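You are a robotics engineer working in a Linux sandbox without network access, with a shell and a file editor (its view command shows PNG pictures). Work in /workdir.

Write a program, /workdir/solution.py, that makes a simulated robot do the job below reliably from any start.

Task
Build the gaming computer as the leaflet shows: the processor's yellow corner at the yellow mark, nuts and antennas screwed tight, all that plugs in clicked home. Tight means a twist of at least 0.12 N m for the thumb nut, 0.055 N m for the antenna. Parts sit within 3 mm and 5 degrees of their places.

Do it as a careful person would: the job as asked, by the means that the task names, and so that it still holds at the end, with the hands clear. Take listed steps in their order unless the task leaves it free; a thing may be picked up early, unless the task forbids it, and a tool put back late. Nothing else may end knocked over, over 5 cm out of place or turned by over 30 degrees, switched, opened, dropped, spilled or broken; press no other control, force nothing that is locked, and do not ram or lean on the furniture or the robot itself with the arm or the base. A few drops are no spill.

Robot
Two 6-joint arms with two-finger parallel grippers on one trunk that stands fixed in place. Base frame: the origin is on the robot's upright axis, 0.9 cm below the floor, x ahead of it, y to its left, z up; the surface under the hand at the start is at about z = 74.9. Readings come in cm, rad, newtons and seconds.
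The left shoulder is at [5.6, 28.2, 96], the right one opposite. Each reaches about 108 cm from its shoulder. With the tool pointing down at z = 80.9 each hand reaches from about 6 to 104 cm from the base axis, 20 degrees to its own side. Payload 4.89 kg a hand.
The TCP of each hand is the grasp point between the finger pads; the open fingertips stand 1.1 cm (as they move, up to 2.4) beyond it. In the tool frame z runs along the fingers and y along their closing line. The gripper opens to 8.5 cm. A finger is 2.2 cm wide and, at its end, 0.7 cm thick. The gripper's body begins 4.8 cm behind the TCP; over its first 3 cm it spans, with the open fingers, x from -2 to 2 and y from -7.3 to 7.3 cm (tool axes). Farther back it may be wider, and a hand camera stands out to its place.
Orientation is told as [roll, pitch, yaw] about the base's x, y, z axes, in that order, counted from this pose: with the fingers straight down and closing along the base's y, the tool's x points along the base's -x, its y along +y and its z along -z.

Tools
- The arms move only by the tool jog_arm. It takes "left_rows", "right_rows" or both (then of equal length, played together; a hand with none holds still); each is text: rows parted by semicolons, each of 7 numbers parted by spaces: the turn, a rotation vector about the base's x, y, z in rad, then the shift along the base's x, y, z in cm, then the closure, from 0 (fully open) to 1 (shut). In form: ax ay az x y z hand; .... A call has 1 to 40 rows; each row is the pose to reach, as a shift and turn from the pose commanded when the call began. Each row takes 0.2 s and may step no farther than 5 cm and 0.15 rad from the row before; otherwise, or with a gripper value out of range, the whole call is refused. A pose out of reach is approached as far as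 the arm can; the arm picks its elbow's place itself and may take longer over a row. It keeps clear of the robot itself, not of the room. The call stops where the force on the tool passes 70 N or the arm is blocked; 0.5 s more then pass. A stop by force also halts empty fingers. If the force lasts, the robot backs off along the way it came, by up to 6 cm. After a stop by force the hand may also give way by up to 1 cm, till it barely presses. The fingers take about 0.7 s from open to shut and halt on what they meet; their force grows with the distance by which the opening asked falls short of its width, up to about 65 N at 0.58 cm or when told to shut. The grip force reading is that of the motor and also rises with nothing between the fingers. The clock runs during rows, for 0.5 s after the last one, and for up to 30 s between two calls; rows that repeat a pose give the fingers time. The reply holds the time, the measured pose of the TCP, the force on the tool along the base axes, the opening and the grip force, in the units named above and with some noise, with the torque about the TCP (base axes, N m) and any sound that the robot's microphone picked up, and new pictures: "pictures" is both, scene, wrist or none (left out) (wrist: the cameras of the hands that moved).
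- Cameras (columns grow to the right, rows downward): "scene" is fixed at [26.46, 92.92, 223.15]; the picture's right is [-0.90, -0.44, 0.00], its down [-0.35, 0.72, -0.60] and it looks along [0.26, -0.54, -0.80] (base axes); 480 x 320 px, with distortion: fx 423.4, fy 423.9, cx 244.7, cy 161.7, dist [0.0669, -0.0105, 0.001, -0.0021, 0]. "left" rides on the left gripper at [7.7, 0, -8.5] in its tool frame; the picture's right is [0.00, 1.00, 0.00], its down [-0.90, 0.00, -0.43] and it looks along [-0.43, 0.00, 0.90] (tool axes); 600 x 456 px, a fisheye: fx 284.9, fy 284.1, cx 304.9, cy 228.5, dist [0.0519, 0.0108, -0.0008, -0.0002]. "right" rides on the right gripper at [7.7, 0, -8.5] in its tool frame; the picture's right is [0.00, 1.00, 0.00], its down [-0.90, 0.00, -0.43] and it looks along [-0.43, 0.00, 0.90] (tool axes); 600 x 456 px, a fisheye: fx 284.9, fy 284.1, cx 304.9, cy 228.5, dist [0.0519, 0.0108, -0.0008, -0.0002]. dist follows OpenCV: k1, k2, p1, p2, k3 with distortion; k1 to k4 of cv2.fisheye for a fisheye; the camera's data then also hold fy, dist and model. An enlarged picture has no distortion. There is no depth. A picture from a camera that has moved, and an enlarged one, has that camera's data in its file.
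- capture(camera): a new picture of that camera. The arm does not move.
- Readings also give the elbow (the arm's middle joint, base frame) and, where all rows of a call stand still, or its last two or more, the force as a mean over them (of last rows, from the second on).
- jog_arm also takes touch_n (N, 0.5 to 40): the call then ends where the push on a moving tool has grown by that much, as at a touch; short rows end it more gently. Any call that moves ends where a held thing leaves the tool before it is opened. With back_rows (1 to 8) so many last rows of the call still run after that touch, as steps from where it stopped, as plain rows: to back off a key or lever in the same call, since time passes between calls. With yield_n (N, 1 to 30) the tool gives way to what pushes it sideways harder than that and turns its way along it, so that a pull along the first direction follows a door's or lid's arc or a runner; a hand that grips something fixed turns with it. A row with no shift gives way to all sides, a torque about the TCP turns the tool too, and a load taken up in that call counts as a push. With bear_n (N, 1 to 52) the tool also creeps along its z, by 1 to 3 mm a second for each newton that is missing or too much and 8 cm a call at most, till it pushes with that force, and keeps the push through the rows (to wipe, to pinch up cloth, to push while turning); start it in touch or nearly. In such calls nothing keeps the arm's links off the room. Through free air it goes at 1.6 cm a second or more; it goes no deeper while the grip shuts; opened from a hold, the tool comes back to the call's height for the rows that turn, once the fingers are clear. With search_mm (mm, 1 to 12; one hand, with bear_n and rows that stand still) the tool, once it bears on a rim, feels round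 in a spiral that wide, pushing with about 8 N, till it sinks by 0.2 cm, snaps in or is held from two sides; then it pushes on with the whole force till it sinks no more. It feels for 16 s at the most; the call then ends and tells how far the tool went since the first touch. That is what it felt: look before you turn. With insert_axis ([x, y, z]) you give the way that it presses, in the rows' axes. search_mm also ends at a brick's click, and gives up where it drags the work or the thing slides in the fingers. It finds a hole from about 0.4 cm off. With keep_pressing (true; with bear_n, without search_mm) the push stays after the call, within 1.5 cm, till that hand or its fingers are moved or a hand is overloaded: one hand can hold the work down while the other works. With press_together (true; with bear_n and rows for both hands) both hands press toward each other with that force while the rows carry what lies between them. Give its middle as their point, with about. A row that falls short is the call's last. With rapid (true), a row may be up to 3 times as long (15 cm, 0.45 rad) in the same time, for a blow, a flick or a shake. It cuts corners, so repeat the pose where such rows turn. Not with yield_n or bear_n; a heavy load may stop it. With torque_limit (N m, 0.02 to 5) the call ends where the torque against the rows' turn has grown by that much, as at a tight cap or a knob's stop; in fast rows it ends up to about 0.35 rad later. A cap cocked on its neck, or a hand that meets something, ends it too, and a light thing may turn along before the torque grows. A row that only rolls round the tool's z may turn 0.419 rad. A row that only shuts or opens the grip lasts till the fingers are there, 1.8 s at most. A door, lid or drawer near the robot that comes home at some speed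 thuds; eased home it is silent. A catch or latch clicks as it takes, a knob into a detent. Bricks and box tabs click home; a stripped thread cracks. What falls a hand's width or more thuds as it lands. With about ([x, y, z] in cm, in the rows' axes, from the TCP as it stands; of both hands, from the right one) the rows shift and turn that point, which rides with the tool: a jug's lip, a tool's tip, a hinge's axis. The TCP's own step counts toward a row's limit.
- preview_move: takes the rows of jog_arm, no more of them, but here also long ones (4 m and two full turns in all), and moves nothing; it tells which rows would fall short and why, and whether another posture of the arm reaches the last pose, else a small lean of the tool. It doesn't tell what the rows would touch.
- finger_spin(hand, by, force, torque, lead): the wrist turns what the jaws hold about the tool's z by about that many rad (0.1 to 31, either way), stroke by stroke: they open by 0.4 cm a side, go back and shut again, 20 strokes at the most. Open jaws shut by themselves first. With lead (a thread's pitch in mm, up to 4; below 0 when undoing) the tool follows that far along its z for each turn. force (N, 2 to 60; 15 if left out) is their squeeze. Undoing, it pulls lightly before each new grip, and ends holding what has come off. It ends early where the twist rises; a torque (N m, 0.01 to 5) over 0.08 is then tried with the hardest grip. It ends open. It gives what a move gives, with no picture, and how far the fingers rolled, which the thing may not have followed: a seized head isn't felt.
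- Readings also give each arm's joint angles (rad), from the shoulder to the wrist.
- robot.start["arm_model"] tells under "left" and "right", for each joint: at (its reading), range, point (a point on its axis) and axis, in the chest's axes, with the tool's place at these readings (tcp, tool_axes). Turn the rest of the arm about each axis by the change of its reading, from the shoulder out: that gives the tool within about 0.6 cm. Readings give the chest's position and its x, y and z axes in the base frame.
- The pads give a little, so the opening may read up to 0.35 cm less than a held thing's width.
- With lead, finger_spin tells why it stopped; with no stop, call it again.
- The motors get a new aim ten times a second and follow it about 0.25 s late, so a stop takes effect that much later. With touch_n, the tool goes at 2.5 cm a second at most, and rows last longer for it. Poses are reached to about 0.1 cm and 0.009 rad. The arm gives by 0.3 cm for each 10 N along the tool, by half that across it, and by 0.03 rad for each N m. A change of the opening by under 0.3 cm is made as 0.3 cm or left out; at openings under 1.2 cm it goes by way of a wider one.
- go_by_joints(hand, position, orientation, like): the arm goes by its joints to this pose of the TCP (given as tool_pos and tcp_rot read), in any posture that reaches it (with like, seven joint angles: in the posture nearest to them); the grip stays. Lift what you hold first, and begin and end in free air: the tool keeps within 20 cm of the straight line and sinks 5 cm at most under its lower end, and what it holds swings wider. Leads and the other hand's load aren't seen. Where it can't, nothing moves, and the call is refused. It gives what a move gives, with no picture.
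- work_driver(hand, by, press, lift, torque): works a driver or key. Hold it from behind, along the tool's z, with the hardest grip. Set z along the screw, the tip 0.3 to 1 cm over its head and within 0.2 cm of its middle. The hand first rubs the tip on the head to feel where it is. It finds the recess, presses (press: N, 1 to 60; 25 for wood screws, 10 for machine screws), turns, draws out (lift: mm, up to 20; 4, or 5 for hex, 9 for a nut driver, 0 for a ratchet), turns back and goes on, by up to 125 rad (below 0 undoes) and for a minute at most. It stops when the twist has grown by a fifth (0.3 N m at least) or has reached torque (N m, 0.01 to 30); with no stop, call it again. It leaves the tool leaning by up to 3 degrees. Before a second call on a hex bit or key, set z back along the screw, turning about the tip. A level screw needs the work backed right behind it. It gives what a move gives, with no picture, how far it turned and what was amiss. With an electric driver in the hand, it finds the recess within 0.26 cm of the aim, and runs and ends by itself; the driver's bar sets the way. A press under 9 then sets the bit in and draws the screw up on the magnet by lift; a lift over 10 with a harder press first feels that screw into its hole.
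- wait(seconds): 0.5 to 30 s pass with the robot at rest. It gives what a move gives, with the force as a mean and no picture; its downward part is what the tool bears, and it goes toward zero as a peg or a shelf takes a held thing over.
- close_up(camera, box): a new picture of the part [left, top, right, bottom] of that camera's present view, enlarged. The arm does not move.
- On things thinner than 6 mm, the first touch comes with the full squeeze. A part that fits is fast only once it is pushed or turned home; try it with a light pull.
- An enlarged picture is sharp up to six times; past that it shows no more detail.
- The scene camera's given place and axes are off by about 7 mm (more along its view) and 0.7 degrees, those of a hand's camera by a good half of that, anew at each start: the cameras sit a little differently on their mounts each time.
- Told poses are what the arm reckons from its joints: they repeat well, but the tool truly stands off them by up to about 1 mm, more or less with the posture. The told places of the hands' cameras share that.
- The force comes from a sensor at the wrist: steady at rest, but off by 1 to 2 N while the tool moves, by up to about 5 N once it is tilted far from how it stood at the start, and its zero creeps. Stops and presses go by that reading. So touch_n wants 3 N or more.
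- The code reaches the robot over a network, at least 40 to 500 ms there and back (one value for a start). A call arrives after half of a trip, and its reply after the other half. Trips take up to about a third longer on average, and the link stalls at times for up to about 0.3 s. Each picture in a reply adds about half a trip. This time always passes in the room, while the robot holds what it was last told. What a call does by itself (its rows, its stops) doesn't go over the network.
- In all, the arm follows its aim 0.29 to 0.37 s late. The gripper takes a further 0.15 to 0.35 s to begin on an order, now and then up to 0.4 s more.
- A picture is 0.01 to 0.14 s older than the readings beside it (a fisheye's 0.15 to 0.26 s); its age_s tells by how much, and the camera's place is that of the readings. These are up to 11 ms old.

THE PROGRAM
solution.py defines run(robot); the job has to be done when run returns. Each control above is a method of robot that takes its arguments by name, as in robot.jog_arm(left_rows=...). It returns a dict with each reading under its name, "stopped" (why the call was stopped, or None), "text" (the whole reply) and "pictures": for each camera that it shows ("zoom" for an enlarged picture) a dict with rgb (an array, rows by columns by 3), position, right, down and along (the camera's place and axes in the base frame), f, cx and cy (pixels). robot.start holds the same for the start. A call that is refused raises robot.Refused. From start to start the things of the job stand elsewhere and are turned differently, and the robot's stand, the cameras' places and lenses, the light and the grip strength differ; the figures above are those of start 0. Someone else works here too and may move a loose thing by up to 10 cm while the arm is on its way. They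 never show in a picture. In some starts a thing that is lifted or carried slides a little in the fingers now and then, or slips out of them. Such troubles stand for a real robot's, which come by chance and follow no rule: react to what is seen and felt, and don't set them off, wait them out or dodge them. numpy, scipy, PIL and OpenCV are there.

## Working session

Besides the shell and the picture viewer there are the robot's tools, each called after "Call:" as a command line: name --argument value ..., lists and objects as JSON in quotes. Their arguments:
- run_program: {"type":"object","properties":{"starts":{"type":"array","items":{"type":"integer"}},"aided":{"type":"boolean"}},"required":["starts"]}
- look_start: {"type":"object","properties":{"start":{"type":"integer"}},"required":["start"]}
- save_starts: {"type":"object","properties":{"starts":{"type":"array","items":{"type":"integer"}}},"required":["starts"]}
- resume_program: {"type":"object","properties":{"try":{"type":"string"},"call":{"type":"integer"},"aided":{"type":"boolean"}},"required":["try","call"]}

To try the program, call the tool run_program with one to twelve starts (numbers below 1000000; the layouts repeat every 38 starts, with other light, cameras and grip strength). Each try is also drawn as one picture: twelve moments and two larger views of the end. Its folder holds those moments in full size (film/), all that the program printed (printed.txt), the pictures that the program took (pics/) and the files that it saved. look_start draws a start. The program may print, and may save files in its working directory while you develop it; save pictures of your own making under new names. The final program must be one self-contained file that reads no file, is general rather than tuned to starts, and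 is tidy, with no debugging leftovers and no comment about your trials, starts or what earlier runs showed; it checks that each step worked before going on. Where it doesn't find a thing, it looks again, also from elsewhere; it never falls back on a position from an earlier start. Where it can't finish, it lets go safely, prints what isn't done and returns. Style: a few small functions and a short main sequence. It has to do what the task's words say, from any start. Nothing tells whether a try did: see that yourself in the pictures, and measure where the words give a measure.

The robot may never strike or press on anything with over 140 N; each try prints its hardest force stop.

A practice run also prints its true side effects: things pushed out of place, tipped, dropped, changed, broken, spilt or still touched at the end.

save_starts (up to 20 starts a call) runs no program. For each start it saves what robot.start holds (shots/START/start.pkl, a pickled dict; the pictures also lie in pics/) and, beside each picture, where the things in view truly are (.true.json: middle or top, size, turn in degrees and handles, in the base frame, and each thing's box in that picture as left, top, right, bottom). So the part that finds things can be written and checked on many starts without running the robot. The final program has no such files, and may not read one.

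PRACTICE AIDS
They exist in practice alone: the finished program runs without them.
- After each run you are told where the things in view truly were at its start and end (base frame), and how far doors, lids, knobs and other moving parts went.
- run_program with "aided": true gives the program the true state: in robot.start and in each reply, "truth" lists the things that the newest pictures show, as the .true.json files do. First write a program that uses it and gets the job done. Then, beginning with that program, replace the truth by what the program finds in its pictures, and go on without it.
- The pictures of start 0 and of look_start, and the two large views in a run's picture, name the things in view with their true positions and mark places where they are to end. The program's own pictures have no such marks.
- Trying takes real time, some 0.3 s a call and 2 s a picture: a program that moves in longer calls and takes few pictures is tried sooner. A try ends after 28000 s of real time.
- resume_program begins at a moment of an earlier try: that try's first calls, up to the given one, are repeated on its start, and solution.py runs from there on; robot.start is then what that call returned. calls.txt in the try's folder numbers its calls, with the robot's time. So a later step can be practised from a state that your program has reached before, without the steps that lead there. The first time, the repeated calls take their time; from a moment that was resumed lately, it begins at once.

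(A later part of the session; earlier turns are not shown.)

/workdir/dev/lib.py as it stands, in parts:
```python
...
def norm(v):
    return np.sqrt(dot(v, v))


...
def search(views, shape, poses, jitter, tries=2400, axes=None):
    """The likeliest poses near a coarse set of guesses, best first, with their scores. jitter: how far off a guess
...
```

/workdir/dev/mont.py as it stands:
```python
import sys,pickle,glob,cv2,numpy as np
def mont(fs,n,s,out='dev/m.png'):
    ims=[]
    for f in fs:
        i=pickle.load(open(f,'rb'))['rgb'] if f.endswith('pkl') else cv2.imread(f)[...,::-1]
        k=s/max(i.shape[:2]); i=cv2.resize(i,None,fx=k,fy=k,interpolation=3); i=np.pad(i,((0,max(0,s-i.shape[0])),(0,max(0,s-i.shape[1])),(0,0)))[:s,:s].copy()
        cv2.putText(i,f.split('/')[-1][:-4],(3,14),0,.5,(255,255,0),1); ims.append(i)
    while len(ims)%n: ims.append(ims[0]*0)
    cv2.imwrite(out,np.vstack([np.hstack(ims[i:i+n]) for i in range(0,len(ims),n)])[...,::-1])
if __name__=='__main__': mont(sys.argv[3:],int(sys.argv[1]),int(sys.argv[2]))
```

View /workdir/dev/m.png

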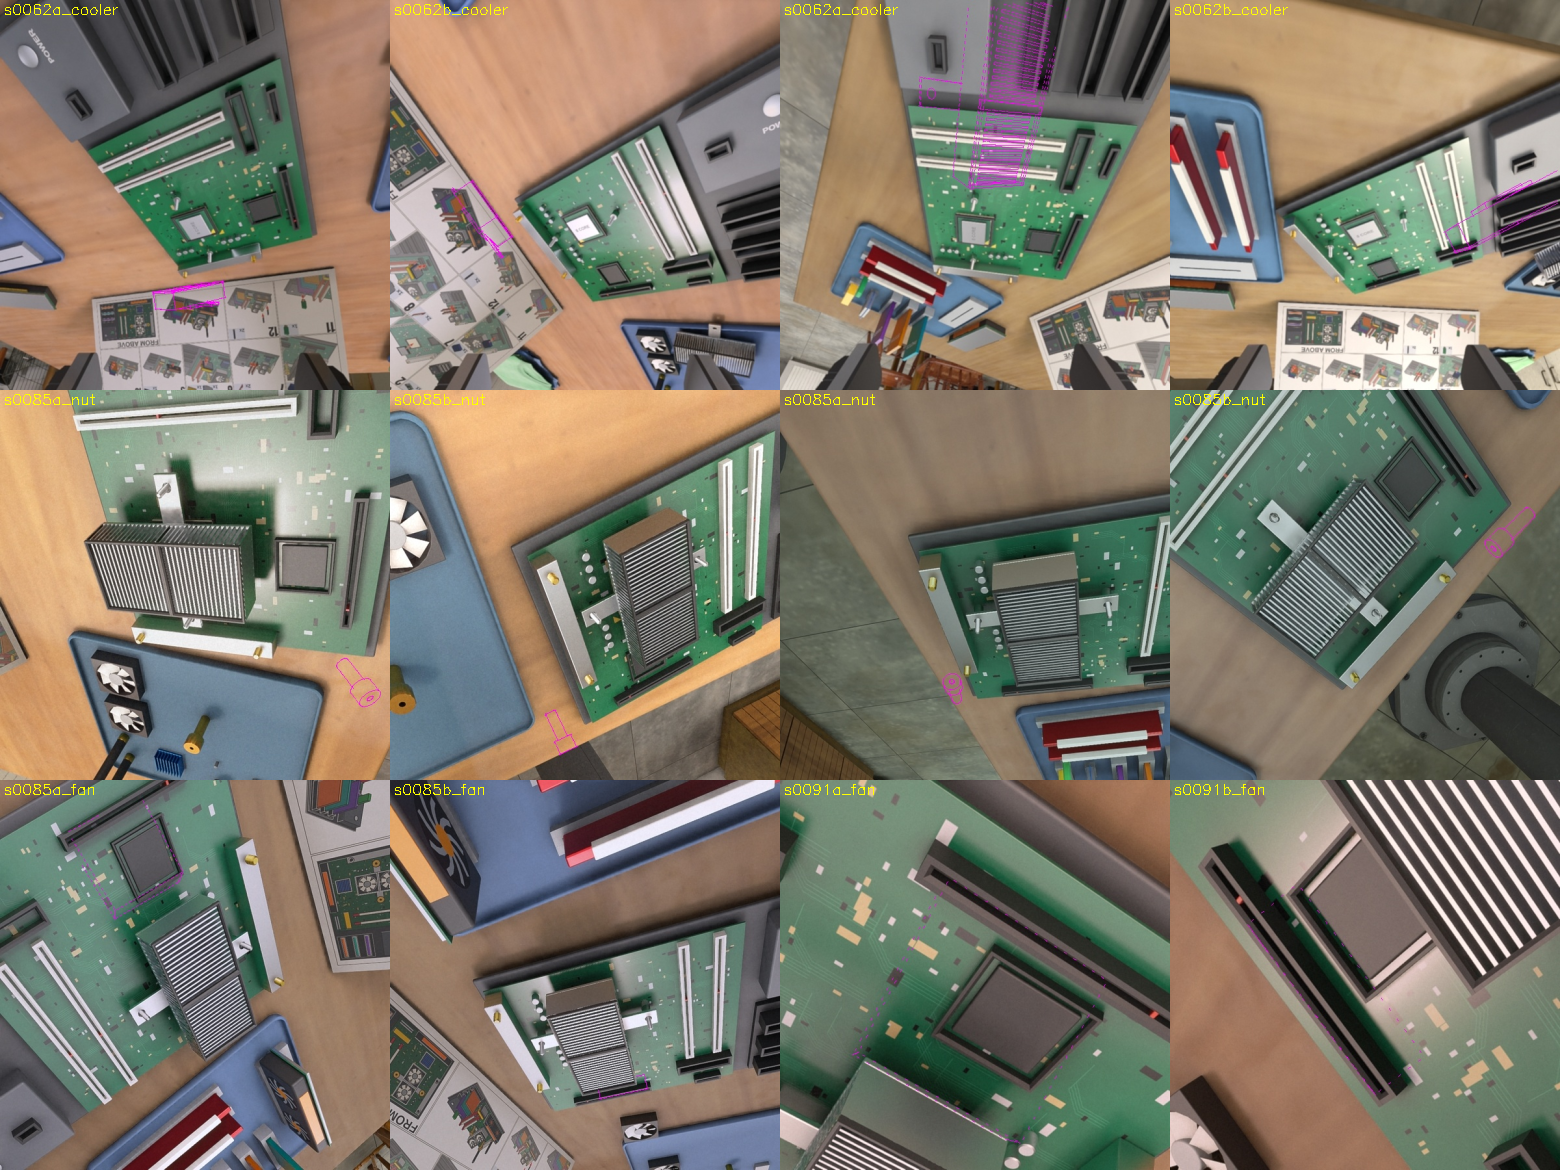

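```bash
cd /workdir && f(){ ls runs/020_start$1/[swa]*_$2.jpg | sort -t/ -k3.2 | sed -n "$3"; }; python dev/mont.py 5 310 $(f 23 stick '3p;5p;6p;9p;10p;12p;13p;16p;19p;20p') $(f 23 processor '9,10p') $(f 25 processor '3p;9,10p') ; awk '/===== first mem/{f=1} f' runs/020_start23/log.txt | grep "^sharpen\|^DROP\|^aside" | sed 's/^sharpen.* \(\[.*up\)/\1/'
```

```text
[76.09 3.16 78.85] up [-.01 -0. 1.] TRUE [.01 -.06 .05] tilt 0
[76.08 3.11 78.89] up [-0. 0. 1.] TRUE [.02 -.01 .01] tilt 0
[76.1 3.14 78.84] up [-.01 0. 1.] TRUE [-0. -.04 .06] tilt 0
[76.06 3.13 78.92] up [-0. -0. 1.] TRUE [.04 -.03 -.02] tilt 0
aside .46/.94 .38/.86 [0. 0. 0.] [-0. 0. 0.] TRUE [-.06 .06 -.08] tilt 1
[75.5 1.4 78.2] up [-.69 0. .72] TRUE [0. 0. .1] tilt 44
[75.51 1.38 78.29] up [-.71 0. .71] TRUE [-.01 .02 .01] tilt 44
```

View /workdir/dev/m.png

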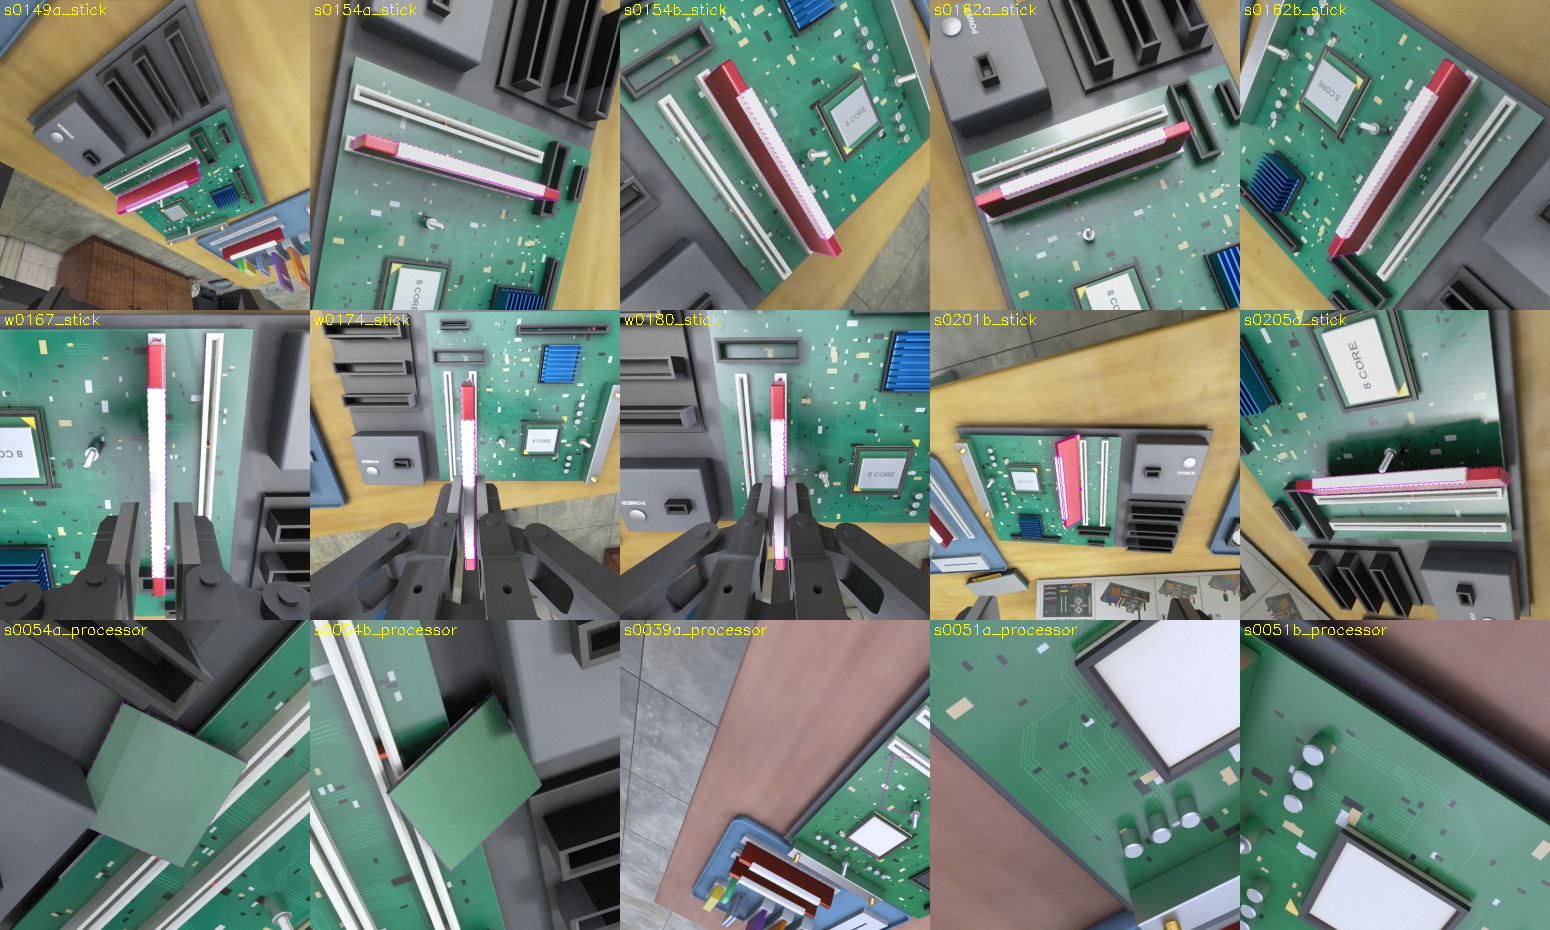

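```bash
cd /workdir && grep -H "slipped out" runs/01[0-9]_*/printed.txt | sed 's/runs.//; s/.printed.txt:Trying the//; s/ again.*//' | tr '\n' ';'; echo; grep -H "has slid" runs/01[89]_*/printed.txt runs/020*/printed.txt| sed 's/runs.//; s/.printed.txt:Trying the//; s/ again.*//' | uniq | tr '\n' ';'; cat > dev/t.py <<'E'
import re,glob,numpy as np,collections
D=collections.defaultdict(list)
for f in glob.glob('runs/020_*/log.txt'):
    for l in open(f):
        if l.startswith('====='): part=l.split()[-2]
        if l.startswith('sharpen'):
            a,b=max(((float(a),float(b)) for a,b in re.findall(r'([\d.]+)/(-?[\d.]+)',l)),key=lambda x:x[1]); e=np.linalg.norm(np.array(re.search(r'TRUE \[(.*?)\]',l).group(1).split(),float))
            if b>.5: D[part,e<.6].append('%d/%d'%(100*a,100*b))
for k in sorted(D): print(k[0],k[1],*sorted(D[k])[:(24 if k[1] else 99)])
E
echo; python dev/t.py
```

```text
018_start19 cooler;019_start14 second thumb nut;019_start22 cooler;019_start23 second memory stick;019_start24 first thumb nut;
018_start1 graphics card;018_start18 graphics card;018_start19 first fan;018_start3 heat sink;018_start3 second memory stick;018_start3 purple drive;019_start0 sound card;019_start0 graphics card;019_start17 second fan;019_start18 first memory stick;019_start21 teal drive;019_start22 first memory stick;019_start24 cooler;019_start24 second memory stick;019_start5 graphics card;019_start9 first memory stick;019_start9 second memory stick;020_start24 cooler;020_start7 cooler;
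card True 26/59 28/61 28/61 28/66 30/72 31/64 31/67 32/88 33/95 34/89 34/92 34/97 35/67 36/75 36/86 36/87 37/64 37/74 37/76 37/85 38/89 39/72 39/78 40/73
cooler False 21/51 27/57
cooler True 42/82 43/86 49/83 49/90
fan False 20/54 23/59 25/63 25/65 28/65 28/69 33/66 33/71 34/74 37/56 39/77 41/68 42/77 42/78 43/78 51/95 53/72
nut True 34/74 43/95 55/103 68/118
processor False 13/53 21/51 23/55 23/62 27/52 28/62 30/59 30/65 31/60 31/65 35/72 47/69 50/83 52/75 53/77 54/81 64/84 70/82
processor True 31/91 47/93 49/113 51/100 55/122 56/119 68/109 71/108
stick True 38/72 39/67 39/80 42/84 46/82 48/79
```

```bash
cd /workdir && wc -l src/*.py && ls dev && ls runs 2>/dev/null | tail -30; ls
```

```text
  136 src/a_geom.py
  233 src/b_shapes.py
  165 src/c_arm.py
   32 src/d_world.py
   96 src/e_plan.py
  228 src/f_vision.py
  123 src/g_bench.py
  130 src/h_survey.py
  214 src/h_track.py
  202 src/i_moves.py
  269 src/j_skills.py
   58 src/k_main.py
 1886 total
M0.pk
a1.py
a2.py
ba.py
ba2.py
blob.py
brief.py
build.py
cal.py
cal2.py
cal3.py
card.py
card2.py
cards.pk
cases.py
col.py
d1.py
d2.py
d3.py
dims.py
ds.py
ed.py
ev.py
ev.sh
ev2.py
ev3.py
ev4.py
fitlib.py
fr.png
frame1.pk
frameT.pk
he0.pk
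he006.pk
he007.pk
layout.py
leaf.png
lib.py
lib0.py
loc.py
lt.png
m.png
m1.py
m2.py
m3.py
m4.py
m5.py
m6.py
mA.png
mB.png
mC.png
mont.py
ov.py
pads.py
pads2.py
poses0.pk
pushes.py
rt.png
seg.py
sim.py
slots.pk
stitch.py
t.py
tab.py
tab2.py
top.py
vt.py
x_cal.py
x_cfg.py
x_crack.py
x_dbg.py
x_drag.py
x_mech.py
x_sub.py
x_survey.py
018_start0
018_start1
018_start18
018_start19
018_start3
018_start5
019_start0
019_start13
019_start14
019_start17
019_start18
019_start2
019_start21
019_start22
019_start23
019_start24
019_start5
019_start9
020_start0
020_start14
020_start17
020_start18
020_start21
020_start22
020_start23
020_start24
020_start25
020_start5
020_start7
020_start9
dev
pics
runs
shots
solution.py
src
start0
```

```bash
cd /workdir && cat src/a_geom.py src/b_shapes.py src/c_arm.py
```

```text
"""Builds the gaming computer of the leaflet with two arms and their hand cameras.

Every thing is a model of boxes and rods. The hand cameras fit these models to their pictures, a planner picks
an arm and a grip that is free of collisions at both ends, and each part is checked once it is in its seat.
Lengths are in cm, angles in rad; poses are 4 x 4 matrices in the base frame.
"""
import functools
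import itertools
from dataclasses import dataclass, replace

import cv2
import numpy as np
from scipy.optimize import least_squares
from scipy.spatial import ConvexHull
from scipy.spatial.transform import Rotation

X, Y, Z = np.eye(3)
NOTHING = np.zeros((0, 4, 3))
RANDOM = np.random.default_rng(0)


class Trouble(Exception):
    """A step did not work. cost: how much of the patience for a part that uses up."""

    def __init__(self, reason, cost=4):
        super().__init__(reason)
        self.cost = cost


# ---------------------------------------------------------------------------------------------------- geometry

def pose(shift=(0, 0, 0), turn=(0, 0, 0)):
    """Poses from shifts and rotation vectors."""
    shift, turn = np.broadcast_arrays(np.asarray(shift, float), np.asarray(turn, float))
    T = np.tile(np.eye(4), shift.shape[:-1] + (1, 1))
    T[..., :3, :3] = Rotation.from_rotvec(turn.reshape(-1, 3).copy()).as_matrix().reshape(shift.shape + (3,))
    T[..., :3, 3] = shift
    return T


def from_axes(x, y, z, origin=(0, 0, 0)):
    u, _, v = np.linalg.svd(np.c_[x, y, z])
    T = np.eye(4)
    T[:3, :3], T[:3, 3] = u @ v, origin
    return T


def yawed(angles):
    return pose(turn=np.multiply.outer(angles, Z))


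def scaling(factor):
    return np.diag([factor, factor, factor, 1.0])


def inv(T):
    return np.linalg.inv(T)


def apply(T, points):
    return np.asarray(points, float) @ T[:3, :3].T + T[:3, 3]


def carry(T, rows):
    """Moves items that consist of a point followed by vectors, by one pose or by many."""
    moved = rows @ np.swapaxes(T[..., None, :3, :3], -1, -2)
    moved[..., 0, :] += T[..., None, :3, 3]
    return moved


def about(point, change):
    """The motion that shifts by change[:3] and turns by change[3:] about a point."""
    return pose(point + change[..., :3], change[..., 3:6]) @ pose(-point)


def rotvec(T):
    return Rotation.from_matrix(T[..., :3, :3]).as_rotvec()


def norm(v):
    return np.sqrt(dot(v, v))


def dot(a, b):
    return np.einsum("...i,...i", a, b)


def unit(v):
    return v / (norm(v)[..., None] + 1e-12)


def gap(A, B):
    """How far apart two poses are: the distance and the angle."""
    return norm(A[..., :3, 3] - B[..., :3, 3]), norm(rotvec(inv(A) @ B))


def corners(solids):
    signs = np.array([(1, *s) for s in itertools.product((-1, 1), repeat=3)])
    return (signs @ solids).reshape(solids.shape[:-3] + (-1, 3))


def clearance(movers, obstacles, enough=1.5):
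    """For each set of boxes in movers, its distance from the obstacle boxes (a box: its middle and half axes)."""
    result = np.full(len(movers), float(enough))
    axes, halves = unit(obstacles[:, 1:]), norm(obstacles[:, 1:])
    for first in range(0, len(movers), 200):
        chunk = movers[first:first + 200]
        local = np.tensordot(chunk[:, :, 0], axes, (2, 2)) - dot(obstacles[:, :1], axes)
        rough = norm(np.maximum(abs(local) - halves, 0)) - norm(norm(chunk[:, :, 1:]))[..., None]
        i, j, n = np.nonzero(rough < enough)
        spans, apart = np.concatenate([chunk[i, j, 1:], obstacles[n, 1:]], 1), chunk[i, j, :1] - obstacles[n, :1]
        near = separation(unit(spans), spans, apart) < enough
        i, spans, apart = i[near], spans[near], apart[near]
        crossed = np.cross(spans[:, :3, None], spans[:, None, 3:]).reshape(-1, 9, 3) + 1e-6 * X
        np.minimum.at(result, first + i, separation(unit(np.concatenate([spans, crossed], 1)), spans, apart))
    return result


def separation(directions, spans, apart):
    return (abs(dot(directions, apart)) - abs(directions @ np.swapaxes(spans, 1, 2)).sum(2)).max(1)


def hidden(points, eye, solids):
    """Which points lie behind one of the boxes, seen from the eye."""
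    if not len(points):
        return np.zeros(0, bool)
    sight, offset = unit(points.mean(0) - eye), solids[:, 0] - eye
    solids = solids[norm(np.cross(offset, sight)) < norm(norm(solids[:, 1:])) + norm(np.ptp(points, axis=0))]
    halves = norm(solids[:, 1:])
    axes = unit(solids[:, 1:]) / np.maximum(halves - 0.02, 0.01)[..., None]
    start = np.tensordot(points, axes, (1, 2)) - dot(solids[:, :1], axes)
    way = dot(eye - solids[:, :1], axes) - start + 1e-9
    enter, leave = ((-np.sign(way) - start) / way).max(2), ((np.sign(way) - start) / way).min(2)
    return ((enter < leave) & (leave > 0) & (enter < 0.9)).any(1)


# ------------------------------------------------------------------------------------------------------ shapes

COLOURS = {"black": (52, 51, 50), "grey": (115, 114, 114), "white": (222, 222, 220), "board": (80, 160, 110),
           "green": (55, 195, 95), "teal": (15, 115, 90), "tray": (90, 120, 165), "blue": (25, 60, 155),
           "purple": (85, 35, 135), "red": (165, 45, 35), "orange": (205, 105, 35), "yellow": (215, 190, 55),
           "gold": (165, 135, 35)}


@dataclass
class Shape:
    """Edge samples (point, direction, two face normals) with their radii, skin samples (point, normal times area)
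    with their colours, boxes that hold the thing and boxes that lie within it."""
    edges: np.ndarray
    radii: np.ndarray
    skin: np.ndarray
    colours: np.ndarray
    solids: np.ndarray
    cores: np.ndarray

    def moved(self, T):
        return Shape(carry(T, self.edges), self.radii, carry(T, self.skin), self.colours, carry(T, self.solids),
                     carry(T, self.cores))


def joined(*shapes):
    return Shape(*(np.concatenate(arrays) for arrays in zip(*(vars(shape).values() for shape in shapes))))


def box(x0, x1, y0, y1, z0, z1):
    low, high = np.array([x0, y0, z0]), np.array([x1, y1, z1])
    return np.vstack([(low + high) / 2, np.diag(abs(high - low) / 2)])


def spread(start, end, step):
    count = max(1, int(norm(end - start) / step))
    return start + np.outer((np.arange(count) + 0.5) / count, end - start)


def prism(outline, z0, z1, colour, core=1.0, radius=0.0):
    """An upright convex prism; with no height, a mark that is printed on a face."""
    low = np.c_[outline, np.full(len(outline), z0)]
    rise, middle, size = (z1 - z0) * Z, low.mean(0), np.ptp(low, axis=0)
    normals = unit(np.cross(np.roll(low, -1, 0) - low, Z))
    step = np.clip(size[:2].min() / 8, 0.6, 1.5)
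    edges, skin = [], []
    for p, q, normal, before in zip(low, np.roll(low, -1, 0), normals, np.roll(normals, 1, 0)):
        lines = [(p + rise, q + rise, Z, normal), (p, q, -Z, normal), (p, p + rise, normal, before)]
        for start, end, a, b in lines if z1 > z0 else [(p, q, Z, Z)]:
            run = unit(end - start)
            edges += [(point, run, a, b) for point in spread(start + radius * run, end - radius * run, 0.3)]
        wall = [point for foot in spread(p, q, step) for point in spread(foot, foot + rise, step)]
        skin += [(point, normal * norm(q - p) * (z1 - z0) / len(wall)) for point in wall if z1 > z0]
    half = size * core / 2
    lid = [point for row in spread(middle - half * X, middle + half * X, step)
           for point in spread(row - half * Y, row + half * Y, step)]
    area = size[0] * size[1] * core / len(lid)
    skin += [(point + rise, Z * area) for point in lid] + [(point, -Z * area) for point in lid if z1 > z0]
    solids, cores = (np.array([np.vstack([middle + rise / 2, np.diag(size * share + rise) / 2])])[:int(z1 > z0)]
                     for share in (1, core))
    skin = np.array(skin)[:len(skin) if colour else 0]
    return Shape(np.array(edges), np.full(len(edges), radius), skin, np.full(len(skin), colour, "U8"), solids, cores)


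def block(x, y, width, depth, z0, z1, colour=None, radius=0.0):
    outline = [x, y] + np.array([(-1, -1), (1, -1), (1, 1), (-1, 1)]) * [width / 2, depth / 2]
    return prism(outline, z0, z1, colour, radius=radius)


def rod(x, y, diameter, z0, z1, colour=None):
    angles = np.linspace(0, 2 * np.pi, 12 if diameter < 1 else 24, endpoint=False)
    return prism([x, y] + diameter / 2 * np.c_[np.cos(angles), np.sin(angles)], z0, z1, colour, core=0.7)


def socket(x, y, width, depth, z0, z1, colour, wall=0.34):
    """A rim with a chamfered mouth, for a plug of the given width and depth."""
    return joined(block(x, y, width + 2 * wall, depth + 2 * wall, z0, z1, colour),
                  block(x, y, width + 0.3, depth + 0.3, z1, z1))


def hull(*sides):
    """A box for the jaws to take that has no edges of its own."""
    return Shape(NOTHING, np.zeros(0), NOTHING[:, :2], np.zeros(0, "U8"), box(*sides)[None], NOTHING)


def corner_mark(x, y, z):
    return prism(np.array([(x, y), (x + 0.7, y), (x, y + 0.7)]), z, z, "yellow", core=0.4)


def tray(*fittings):
    rims = [block(*side, 0, 1.0) for s in (-1, 1) for side in ((12.35 * s, 0, 0.5, 25), (0, 13.35 * s, 23, 0.5))]
    return joined(block(0, 0, 24.4, 26.4, 0, 0.4, "tray"), *rims, *fittings)


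POWER_BUTTON = hull(13.2, 14.9, 6.7, 8.4, 3.5, 4.3)
FRAME = joined(
    block(0, 0, 32.9, 20.9, 0.8, 1.2, "grey"), block(-5.32, 0, 21.85, 19.6, 1.84, 2, "board"),
    block(-15, 3.2, 1.59, 12.46, 2, 3.6, "white"), block(11.6, 6.2, 8.36, 6.95, 1.2, 3.58, "grey"),
    block(11.6, -4.8, 8.39, 10, 1.2, 1.8, "grey"), socket(9.8, 6.2, 1.2, 0.45, 3.58, 4.43, "black"),
    socket(-7.8, 3.6, 4, 4, 2, 2.53, "white"), socket(-8.5, -5, 3.4, 3.4, 2, 2.27, "grey", 0.21),
    POWER_BUTTON,
    socket(2.2, -5.8, 5, 0.8, 2, 3, "black"), socket(2.6, -8.7, 2.2, 0.16, 2, 2.8, "black"),
    socket(-8.3, -8.2, 8.4, 0.16, 2, 2.8, "black"), corner_mark(-10.7, 0.7, 2.01),
    *(socket(11.6, y, 7, 0.7, 1.8, 3.61, "black") for y in (-8.2, -4.8, -1.4)),
    *(block(x, 2.6, 0.84, 14, 2, 2.55, "white") for x in (0.8, 3.6)),
    *(rod(x, 3.6, *size, "white") for x in (-12.8, -2.8) for size in ((0.79, 2, 3.02), (0.42, 3.02, 4.55))),
    *(rod(-15, y, 0.43, 3.6, 4.6, "gold") for y in (-2, 8.5)))
LEFT_TRAY = tray(block(-7, -8.8, 2.4, 2.4, 0.4, 1.2, "grey"))
RIGHT_TRAY = tray(
    block(6.5, -10, 6.36, 2.11, 0.4, 1.51, "grey"), block(6.5, -6.2, 3.55, 1.49, 0.4, 1.32, "grey"),
    block(-0.5, -9, 2.54, 1.8, 0.4, 1.35, "grey"), block(-2, 10.4, 12.6, 4.3, 0.4, 1.33, "grey"),
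    *(block(x, -4, 1.49, 14.6, 0.4, 1.1, "grey") for x in (-9.2, -5.2)),
    *(block(6, y, 8.35, 2.04, 0.4, 2.33, "grey") for y in (-2.2, 1.4, 5)))
STANDING = from_axes(X, Z, -Y)


@dataclass
class Kind:
    """A sort of part, upright with the origin under its middle.

    grips: which of its boxes the jaws take to mount it, along which axis, how deep from its top, and at what cost.
    mouth: how high over home it meets its seat. rests: how high it may stay once it has gone in by a light push.
    turns: in how many ways it fits. torque: the twist that counts as tight.
    mistaken: the axis of a half turn after which it looks much the same but doesn't fit."""
    shape: Shape
    grips: tuple
    mouth: float
    rests: float
    turns: int = 1
    clicks: bool = True
    torque: float = 0
    mistaken: tuple = (0, 0, 0)


PROCESSOR_MARK = corner_mark(-1.95, -1.95, 0.18)
PROCESSOR = Kind(
    joined(block(0, 0, 3.6, 2.92, 0.17, 0.5, "white", 0.06), block(0, 0, 4, 4, 0, 0.17, "board"), PROCESSOR_MARK),
    ((0, 1, 0.3, 0),), 0.3, 0.25, clicks=False)
COOLER = Kind(
    joined(block(0, 0, 5.5, 10.96, 0.6, 3.2, "grey"), block(0, 0, 4, 4, 0, 0.6, "orange"),
           block(0, 0, 11.53, 1.55, 0.3, 0.6, "white"), *(rod(x, 0, 0.6, 0.6, 0.6) for x in (-5, 5)),
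           *(block(0, y, 4, 0.125, 3.2, 3.2) for y in 0.3305 * (np.arange(1, 33) - 16.5)),
           *(block(x, 0, 0.22, 10.96, 3.2, 3.45, "black") for x in (-2.64, 2.64)),
           *(block(0, y, 5.5, d, 3.2, 3.45, "black") for y, d in ((-5.37, 0.22), (0, 0.5), (5.37, 0.22)))),
    ((0, 0, 1.5, 0),), 1.6, 0.3, turns=2, clicks=False)
NUT = Kind(
    joined(rod(0, 0, 1.84, 3, 4.4, "gold"), rod(0, 0, 1.1, 0, 3, "gold"), rod(0, 0, 0.47, 4.4, 4.4)),
    ((0, 0, 1.2, 0),), 1.2, 0.6, turns=24, clicks=False, torque=0.12)
FAN = Kind(
    joined(block(0, 0, 5, 5, 0, 1.5, "black"), rod(0, 0, 4.7, 1.5, 1.5, "white"), rod(0, 0, 1.7, 1.47, 1.47)),
    ((0, 0, 0.9, 0), (0, 1, 0.9, 0)), 0.3, 0.2, turns=4, mistaken=(1, 0, 0))
HEAT_SINK = Kind(
    joined(hull(-1.7, 1.7, -1.7, 1.7, 0, 1.5), block(0, 0, 3.4, 3.4, 0, 0.23, "blue"),
           *(block(0, 0.41 * n, 3.4, 0.12, 0.23, 1.5, "blue") for n in range(-4, 5))),
    ((0, 0, 1.0, 0), (0, 1, 1.0, 1)), 0.4, 0.3, turns=2)
MEMORY = Kind(
    joined(block(0, 0, 0.66, 13.33, 0.66, 3.62, "red", 0.13), block(0, 0, 0.74, 10.05, 3.12, 3.9, "white", 0.05),
           block(0, -2.81, 0.13, 7.71, 0, 0.66, "yellow"), block(0, 4.01, 0.13, 5.31, 0, 0.66, "yellow")),
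    ((0, 0, 1.3, 0),), 0.54, 0.35, mistaken=(0, 0, 1))
SOUND_CARD = Kind(
    joined(block(0, 0, 5.4, 0.16, 0.83, 4.96, "blue"), block(0, 0, 4.6, 1.04, 0.83, 4.55, "white"),
           block(0, 0, 2.2, 0.16, 0, 0.83, "yellow")),
    ((1, 1, 1.6, 0), (0, 0, 2.2, 1)), 0.79, 0.55, turns=2)
POWER_MODULE = Kind(
    joined(block(0, 0, 5.3, 1.4, 1.08, 3.4, "yellow", 0.13), block(0, 0, 5, 0.8, 0, 1.08, "yellow")),
    ((0, 0, 1.9, 0), (0, 1, 1.9, 0.5)), 0.99, 0.6, turns=2)
GRAPHICS_CARD = Kind(
    joined(hull(-7.5, 7.5, -1.9, 0.42, 0.85, 6.8), hull(-4.2, 4.2, -1.9, 0.42, 0, 6.8),
           block(0, 0, 15, 0.17, 0.85, 6.8, "board"), block(0, -0.99, 14.5, 1.82, 0.9, 6.55, "black", 0.18),
           block(0, 0.25, 14.5, 0.34, 0.9, 6.56, "white"), block(0, -1.02, 10, 1.2, 6.55, 6.69),
           block(-3.69, 0, 1.02, 0.16, 0, 0.85, "yellow"), block(0.66, 0, 7.08, 0.16, 0, 0.85, "yellow"),
           *(rod(x, 3.78, size, 1.9, 1.9, colour).moved(STANDING)
             for x in (-3.6, 3.6) for size, colour in ((5.04, "grey"), (1.63, "orange")))),
    ((0, 1, 2.4, 0),), 0.79, 0.5)
FLASH_KEY = Kind(
    joined(block(0, 0, 1.8, 0.87, 1.08, 4.95, "green", 0.25), block(0, 0, 1.2, 0.45, 0, 1.08, "yellow")),
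    ((0, 0, 2.2, 0), (0, 1, 2.2, 0.5)), 0.87, 0.62, turns=2)
ANTENNA = Kind(
    joined(rod(0, 0, 1.27, 1.13, 8.25, "black"), rod(0, 0, 1.3, 0, 1.13, "gold"), hull(-0.3, 0.3, -0.3, 0.3, 8, 8.7)),
    ((0, 0, 2.2, 0),), 1.0, 0.6, turns=24, clicks=False, torque=0.055)


def drive(colour):
    return Kind(block(0, 0, 7, 0.7, 0, 10, colour, 0.1), ((0, 0, 2.6, 0), (0, 1, 2.6, 1)), 1.82, 1.4, turns=2)


# The leaflet's steps in order: name, kind, tray, place in that tray, seat in the frame.
STEPS = (
    ("processor", PROCESSOR, "left", (-7, -8.8, 1.2), (-7.8, 3.6, 2.3)),
    ("cooler", COOLER, "left", (4.5, -4.5, 0.4), (-7.8, 3.6, 2.8)),
    ("first thumb nut", NUT, "left", (-4.5, -3, 0.4), (-12.8, 3.6, 3.4)),
    ("second thumb nut", NUT, "left", (-9, -3, 0.4), (-2.8, 3.6, 3.4)),
    ("first fan", FAN, "left", (8, 8, 0.4), (-7.8, 6.35, 5.95)),
    ("second fan", FAN, "left", (1.2, 8, 0.4), (-7.8, 0.85, 5.95)),
    ("heat sink", HEAT_SINK, "left", (-6.8, 3.5, 0.4), (-8.5, -5, 2.25)),
    ("first memory stick", MEMORY, "right", (-9.2, -4, 0.45), (0.8, 2.6, 2)),
    ("second memory stick", MEMORY, "right", (-5.2, -4, 0.45), (3.6, 2.6, 2)),
    ("power module", POWER_MODULE, "right", (6.5, -10, 0.45), (2.2, -5.8, 2)),
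    ("sound card", SOUND_CARD, "right", (6.5, -6.2, 0.45), (2.6, -8.7, 2)),
    ("graphics card", GRAPHICS_CARD, "right", (-2, 10.4, 0.45), (-8.3, -8.2, 2)),
    ("purple drive", drive("purple"), "right", (6, -2.2, 0.4), (11.6, -1.4, 1.8)),
    ("orange drive", drive("orange"), "right", (6, 1.4, 0.4), (11.6, -8.2, 1.8)),
    ("teal drive", drive("teal"), "right", (6, 5, 0.4), (11.6, -4.8, 1.8)),
    ("flash key", FLASH_KEY, "right", (-0.5, -9, 0.45), (9.8, 6.2, 3.6)),
    ("first antenna", ANTENNA, "left", (-4.5, 10, 0.4), (-15, 8.5, 3.6)),
    ("second antenna", ANTENNA, "left", (-9, 10, 0.4), (-15, -2, 3.6)))


def fingertip(opening):
    """How far the fingertips stand beyond the TCP."""
    return np.sqrt(5.7 ** 2 - (opening / 2 - 0.6) ** 2) - 3.27


def open_pads():
    """The two pads of the open hand as its camera sees them, in tool axes."""
    angles, tip = np.linspace(0, np.pi / 2, 5), fingertip(8.5)
    corner = [0.61, tip - 0.49] + 0.49 * np.c_[np.cos(angles), np.sin(angles)]
    outline = np.vstack([(-1.1, tip - 3.73), (1.1, tip - 3.73), corner, corner[::-1] * [-1, 1]])
    pad = joined(prism(outline, 4.26, 4.41, None, 0.9), prism(outline, 4.41, 4.92, None, 0.9)).moved(STANDING)
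    return joined(pad, pad.moved(pose(turn=np.pi * Z)))


def gripper(opening):
    """The boxes of a hand in its tool axes: four for the pads, two for their backs, and then the rest."""
    y, tip = opening / 2, fingertip(opening)
    finger = [(0.7, y, y + 0.75, tip - 3.8, tip), (1.1, y, y + 0.75, tip - 3.8, tip - 0.4),
              (0.75, y + 0.7, y + 1.35, tip - 3.9, tip - 0.65),
              (1.45, y + 0.3, 0.85 * y + 3.8, tip - 5.6, tip - 3.8), (2, y + 0.3, 0.5 * y + 5.3, tip - 7.5, tip - 5.6)]
    body = [(-2, 2, -3.8, 3.8, -8, -4.9), (-2, 2, -7.3, 7.3, -10.8, tip - 7.5), (-5.5, 3.3, -3.8, 3.8, -11.6, -7.9),
            (6.2, 9.8, -1.6, 1.6, -12, -8.1), (3, 7, -1.6, 1.6, -13.5, -10), (-3.9, 3.9, -3.9, 3.9, -30, -10.3)]
    return np.array([box(-x, x, side * y0, side * y1, z0, z1) for x, y0, y1, z0, z1 in finger for side in (-1, 1)]
                    + [box(*sides) for sides in body])


# -------------------------------------------------------------------------------------------------------- arms

DOWN = np.diag([-1.0, 1, -1, 1])
UPPER_ARM, FOREARM, SIDE_STEP, WRIST, HAND = 42.5, 39.2, 13.4, 10.0, 24.2
STRETCH, WIDEST, SLACK, SPRING = UPPER_ARM + FOREARM - 0.6, 8.5, 0.7, 0.01


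def camera_pose(picture):
    return from_axes(picture["right"], picture["down"], picture["along"], picture["position"])


def in_reach(postures):
    """These postures, drawn in as far as the arm's length asks."""
    postures = np.array(postures)
    postures[..., 1] = np.clip(postures[..., 1], 22, np.sqrt(STRETCH ** 2 - postures[..., 2] ** 2))
    return postures


class Arm:
    """One arm. Its posture is told by six numbers: the azimuth of the arm's plane, the wrist's radius and height
    in that plane, and the wrist's pitch, swing and roll."""

    def __init__(self, robot, side):
        self.robot, self.side, self.sign = robot, side, 1 if side == "left" else -1
        self.base = np.array([6, 42 * self.sign, 96.0])
        self.load = self.hold = self.grip = None
        self.clicks, self.give = 0, 0 * Z
        self.read(robot.start)
        self.aim, self.opening = self.tool, WIDEST
        self.mount, self.lens = inv(self.tool) @ camera_pose(robot.start["pictures"][side]), np.eye(4)

    def read(self, reply):
        turn = Rotation.from_euler("xyz", reply[self.side + "_tcp_rot"]).as_rotvec()
        self.tool = pose(reply[self.side + "_tool_pos"], turn) @ DOWN
        self.width, self.squeeze = reply[self.side + "_gripper_width"], reply[self.side + "_finger_force"]
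        self.force, self.torque = np.array([reply[self.side + "_force"], reply[self.side + "_wrist_torque"]])
        self.clicks += "snap" in str(reply.get("heard"))
        if self.load:
            self.load.pose = self.tool @ self.hold
            if not self.holds(self.grip):
                self.load.holder = self.load = None
                self.aim = self.tool
                raise Trouble("it slipped out of the fingers")
        return reply

    def holds(self, grip):
        return self.squeeze > 5 and max(grip.width - 0.6, 0.3) < self.width < grip.width + 0.4

    def twist(self, point):
        """The torque on the tool about the upright through a point."""
        return (self.torque + np.cross(self.tool[:3, 3] - point, self.force) / 100)[2]

    def posture(self, tool):
        wrist = tool[..., :3, 3] - HAND * tool[..., :3, 2] - self.base
        radius = np.sqrt(np.maximum(dot(wrist[..., :2], wrist[..., :2]) - SIDE_STEP ** 2, 1))
        azimuth = np.arctan2(wrist[..., 1], wrist[..., 0]) + self.sign * np.arctan2(SIDE_STEP, radius)
        local = pose(turn=-azimuth[..., None] * Z) @ tool @ DOWN
        dip, swing, roll = Rotation.from_matrix(local[..., :3, :3]).as_euler("YXZ").T
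        return np.stack([azimuth, radius - WRIST * np.cos(dip), wrist[..., 2] + WRIST * np.sin(dip), -dip, swing, roll], -1)

    def wrist_pose(self, posture, pitch):
        azimuth, radius, height = posture.T[:3, ..., None]
        place = radius * X - self.sign * SIDE_STEP * Y + height * Z
        return pose(self.base, azimuth * Z) @ pose(place, -pitch[..., None] * Y)

    def tool_at(self, posture):
        swing, roll = posture.T[4:, ..., None]
        wrist = self.wrist_pose(posture, posture[..., 3])
        return wrist @ pose(WRIST * X, swing * X) @ pose(-HAND * Z, roll * Z) @ DOWN

    def above(self, tool, height):
        return self.tool_at(in_reach(self.posture(pose(height * Z) @ tool)))

    def forearm_pose(self, posture):
        span = np.minimum(norm(posture[..., 1:3]), UPPER_ARM + FOREARM)
        bend = np.arccos(np.clip((FOREARM ** 2 + span ** 2 - UPPER_ARM ** 2) / (2 * FOREARM * span), -1, 1))
        return self.wrist_pose(posture, np.arctan2(posture[..., 2], posture[..., 1]) - bend)

    def spare(self, tool):
        """How much reach is left at these poses; below zero where a joint would be beyond its range or the
        camera would meet the forearm."""
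        posture = self.posture(tool)
        _, radius, height, pitch, swing, roll = posture.T
        camera = (inv(self.forearm_pose(posture)) @ tool @ self.mount)[..., :3, 3] - self.sign * SIDE_STEP * Y
        allowed = (abs(roll) < 2.97) & (abs(swing) < 1.15) & (pitch > -1) & (pitch < 1.8) & (radius > 20)
        allowed &= norm(camera - np.minimum(camera, 0) * X) > 11
        return np.where(allowed, STRETCH - np.hypot(radius, height), -9)

    def solids(self, tools, hand=None):
        """The boxes of hand, wrist and forearm at each of these poses."""
        posture, s = self.posture(tools), self.sign
        wrist = np.array([box(-5.8, 7, -4, 4, -4, 4), box(-4, 4, 4 * s, 18.5 * s, -4, 4)])
        forearm = np.array([box(-FOREARM, 6, 8.5 * s, 18 * s, -4.4, 4.4), box(-4.4, 4.4, 6 * s, 20 * s, -6, 6)])
        return np.concatenate([carry(tools, gripper(self.width) if hand is None else hand),
                               carry(self.wrist_pose(posture, posture[:, 3]), wrist),
                               carry(self.forearm_pose(posture), forearm)], 1)

    @property
    def body(self):
        return self.solids(self.tool[None])[0]

    @property
    def pads(self):
        return self.tool @ pose((fingertip(self.width) - 1) * Z)

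    def jog(self, tools, **options):
        """Plays these poses as rows, in as many calls as it takes or until a call is stopped; returns why, if so."""
        for first in range(0, len(tools), 40):
            chunk = np.array(tools[first:first + 40])
            rows = np.c_[rotvec(chunk @ inv(self.aim)), chunk[:, :3, 3] - self.aim[:3, 3],
                         np.full(len(chunk), 1 - self.opening / WIDEST)]
            text = ";".join(" ".join(f"{number:.5f}" for number in row) for row in rows)
            reply = self.read(self.robot.jog_arm(**{self.side + "_rows": text}, **options))
            distance, angle = gap(self.tool, chunk[-1])
            if reply["stopped"] or distance > 0.8 or angle > 0.06:
                self.aim = self.tool
                return reply["stopped"] or "it fell short"
            self.aim = chunk[-1]
        return None

    def line(self, goal, step=2.0, rest=1, **options):
        """Moves the tool straight to a pose."""
        distance, angle = gap(self.aim, goal)
        count = int(max(distance / step, angle / 0.1)) + 1
        change = np.r_[goal[:3, 3] - self.aim[:3, 3], rotvec(goal @ inv(self.aim))]
        shares = np.minimum(np.arange(1, count + rest + 1) / count, 1)
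        return self.jog(about(self.aim[:3, 3], np.outer(shares, change)) @ self.aim, **options)

    def shift(self, by, **options):
        return self.line(pose(by) @ self.aim, **options)

    def jaws(self, opening):
        self.opening = float(np.clip(opening, 0, WIDEST))
        return self.jog([self.aim] * 2)

    def press(self, force, circling=0, **options):
        """Bears down with a force, standing still or in circles of so many cm that help a part off a rim.
        The arm's spring adds a sideways force in step with the push; the tool gives way to that."""
        give = (self.give + SPRING * self.force * [1, 1, 0]) * force / self.force[2] if self.force[2] > 15 else 0 * Z
        phase = np.linspace(0, 6 * np.pi, 24 if circling else 6)[:, None]
        change = circling * np.sin(phase / 6) * np.c_[np.cos(phase) * X + np.sin(phase) * Y, np.sin(1.5 * phase) * Z / 12]
        change[:, :3] += np.minimum(phase / 12, 1) * (give - self.give)
        self.jog(about(self.aim[:3, 3], change) @ self.aim, bear_n=force, insert_axis=[0, 0, -1], **options)
        self.aim, self.give = self.tool, give

    def ease_off(self):
        """Ends a press, which has led the commanded pose far beyond the true one."""
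        self.press(1.5)

    def let_go(self, holder):
        self.load.holder, self.load = holder, None
        self.jaws(self.width + SLACK)

    def path(self, postures):
        """The tool's poses along straight lines between postures, at most one row apart."""
        tools = []
        for start, end in zip(postures, postures[1:]):
            probe = self.tool_at(np.linspace(start, end, 13))
            distance, angle = gap(probe[:-1], probe[1:])
            count = int(12 * max(distance.max() / 4.4, angle.max() / 0.135)) + 1
            shares = np.r_[np.arange(count) + 0.5, count] / count
            tools += list(self.tool_at(start + np.outer(shares, end - start)))
        return np.array(tools)
```

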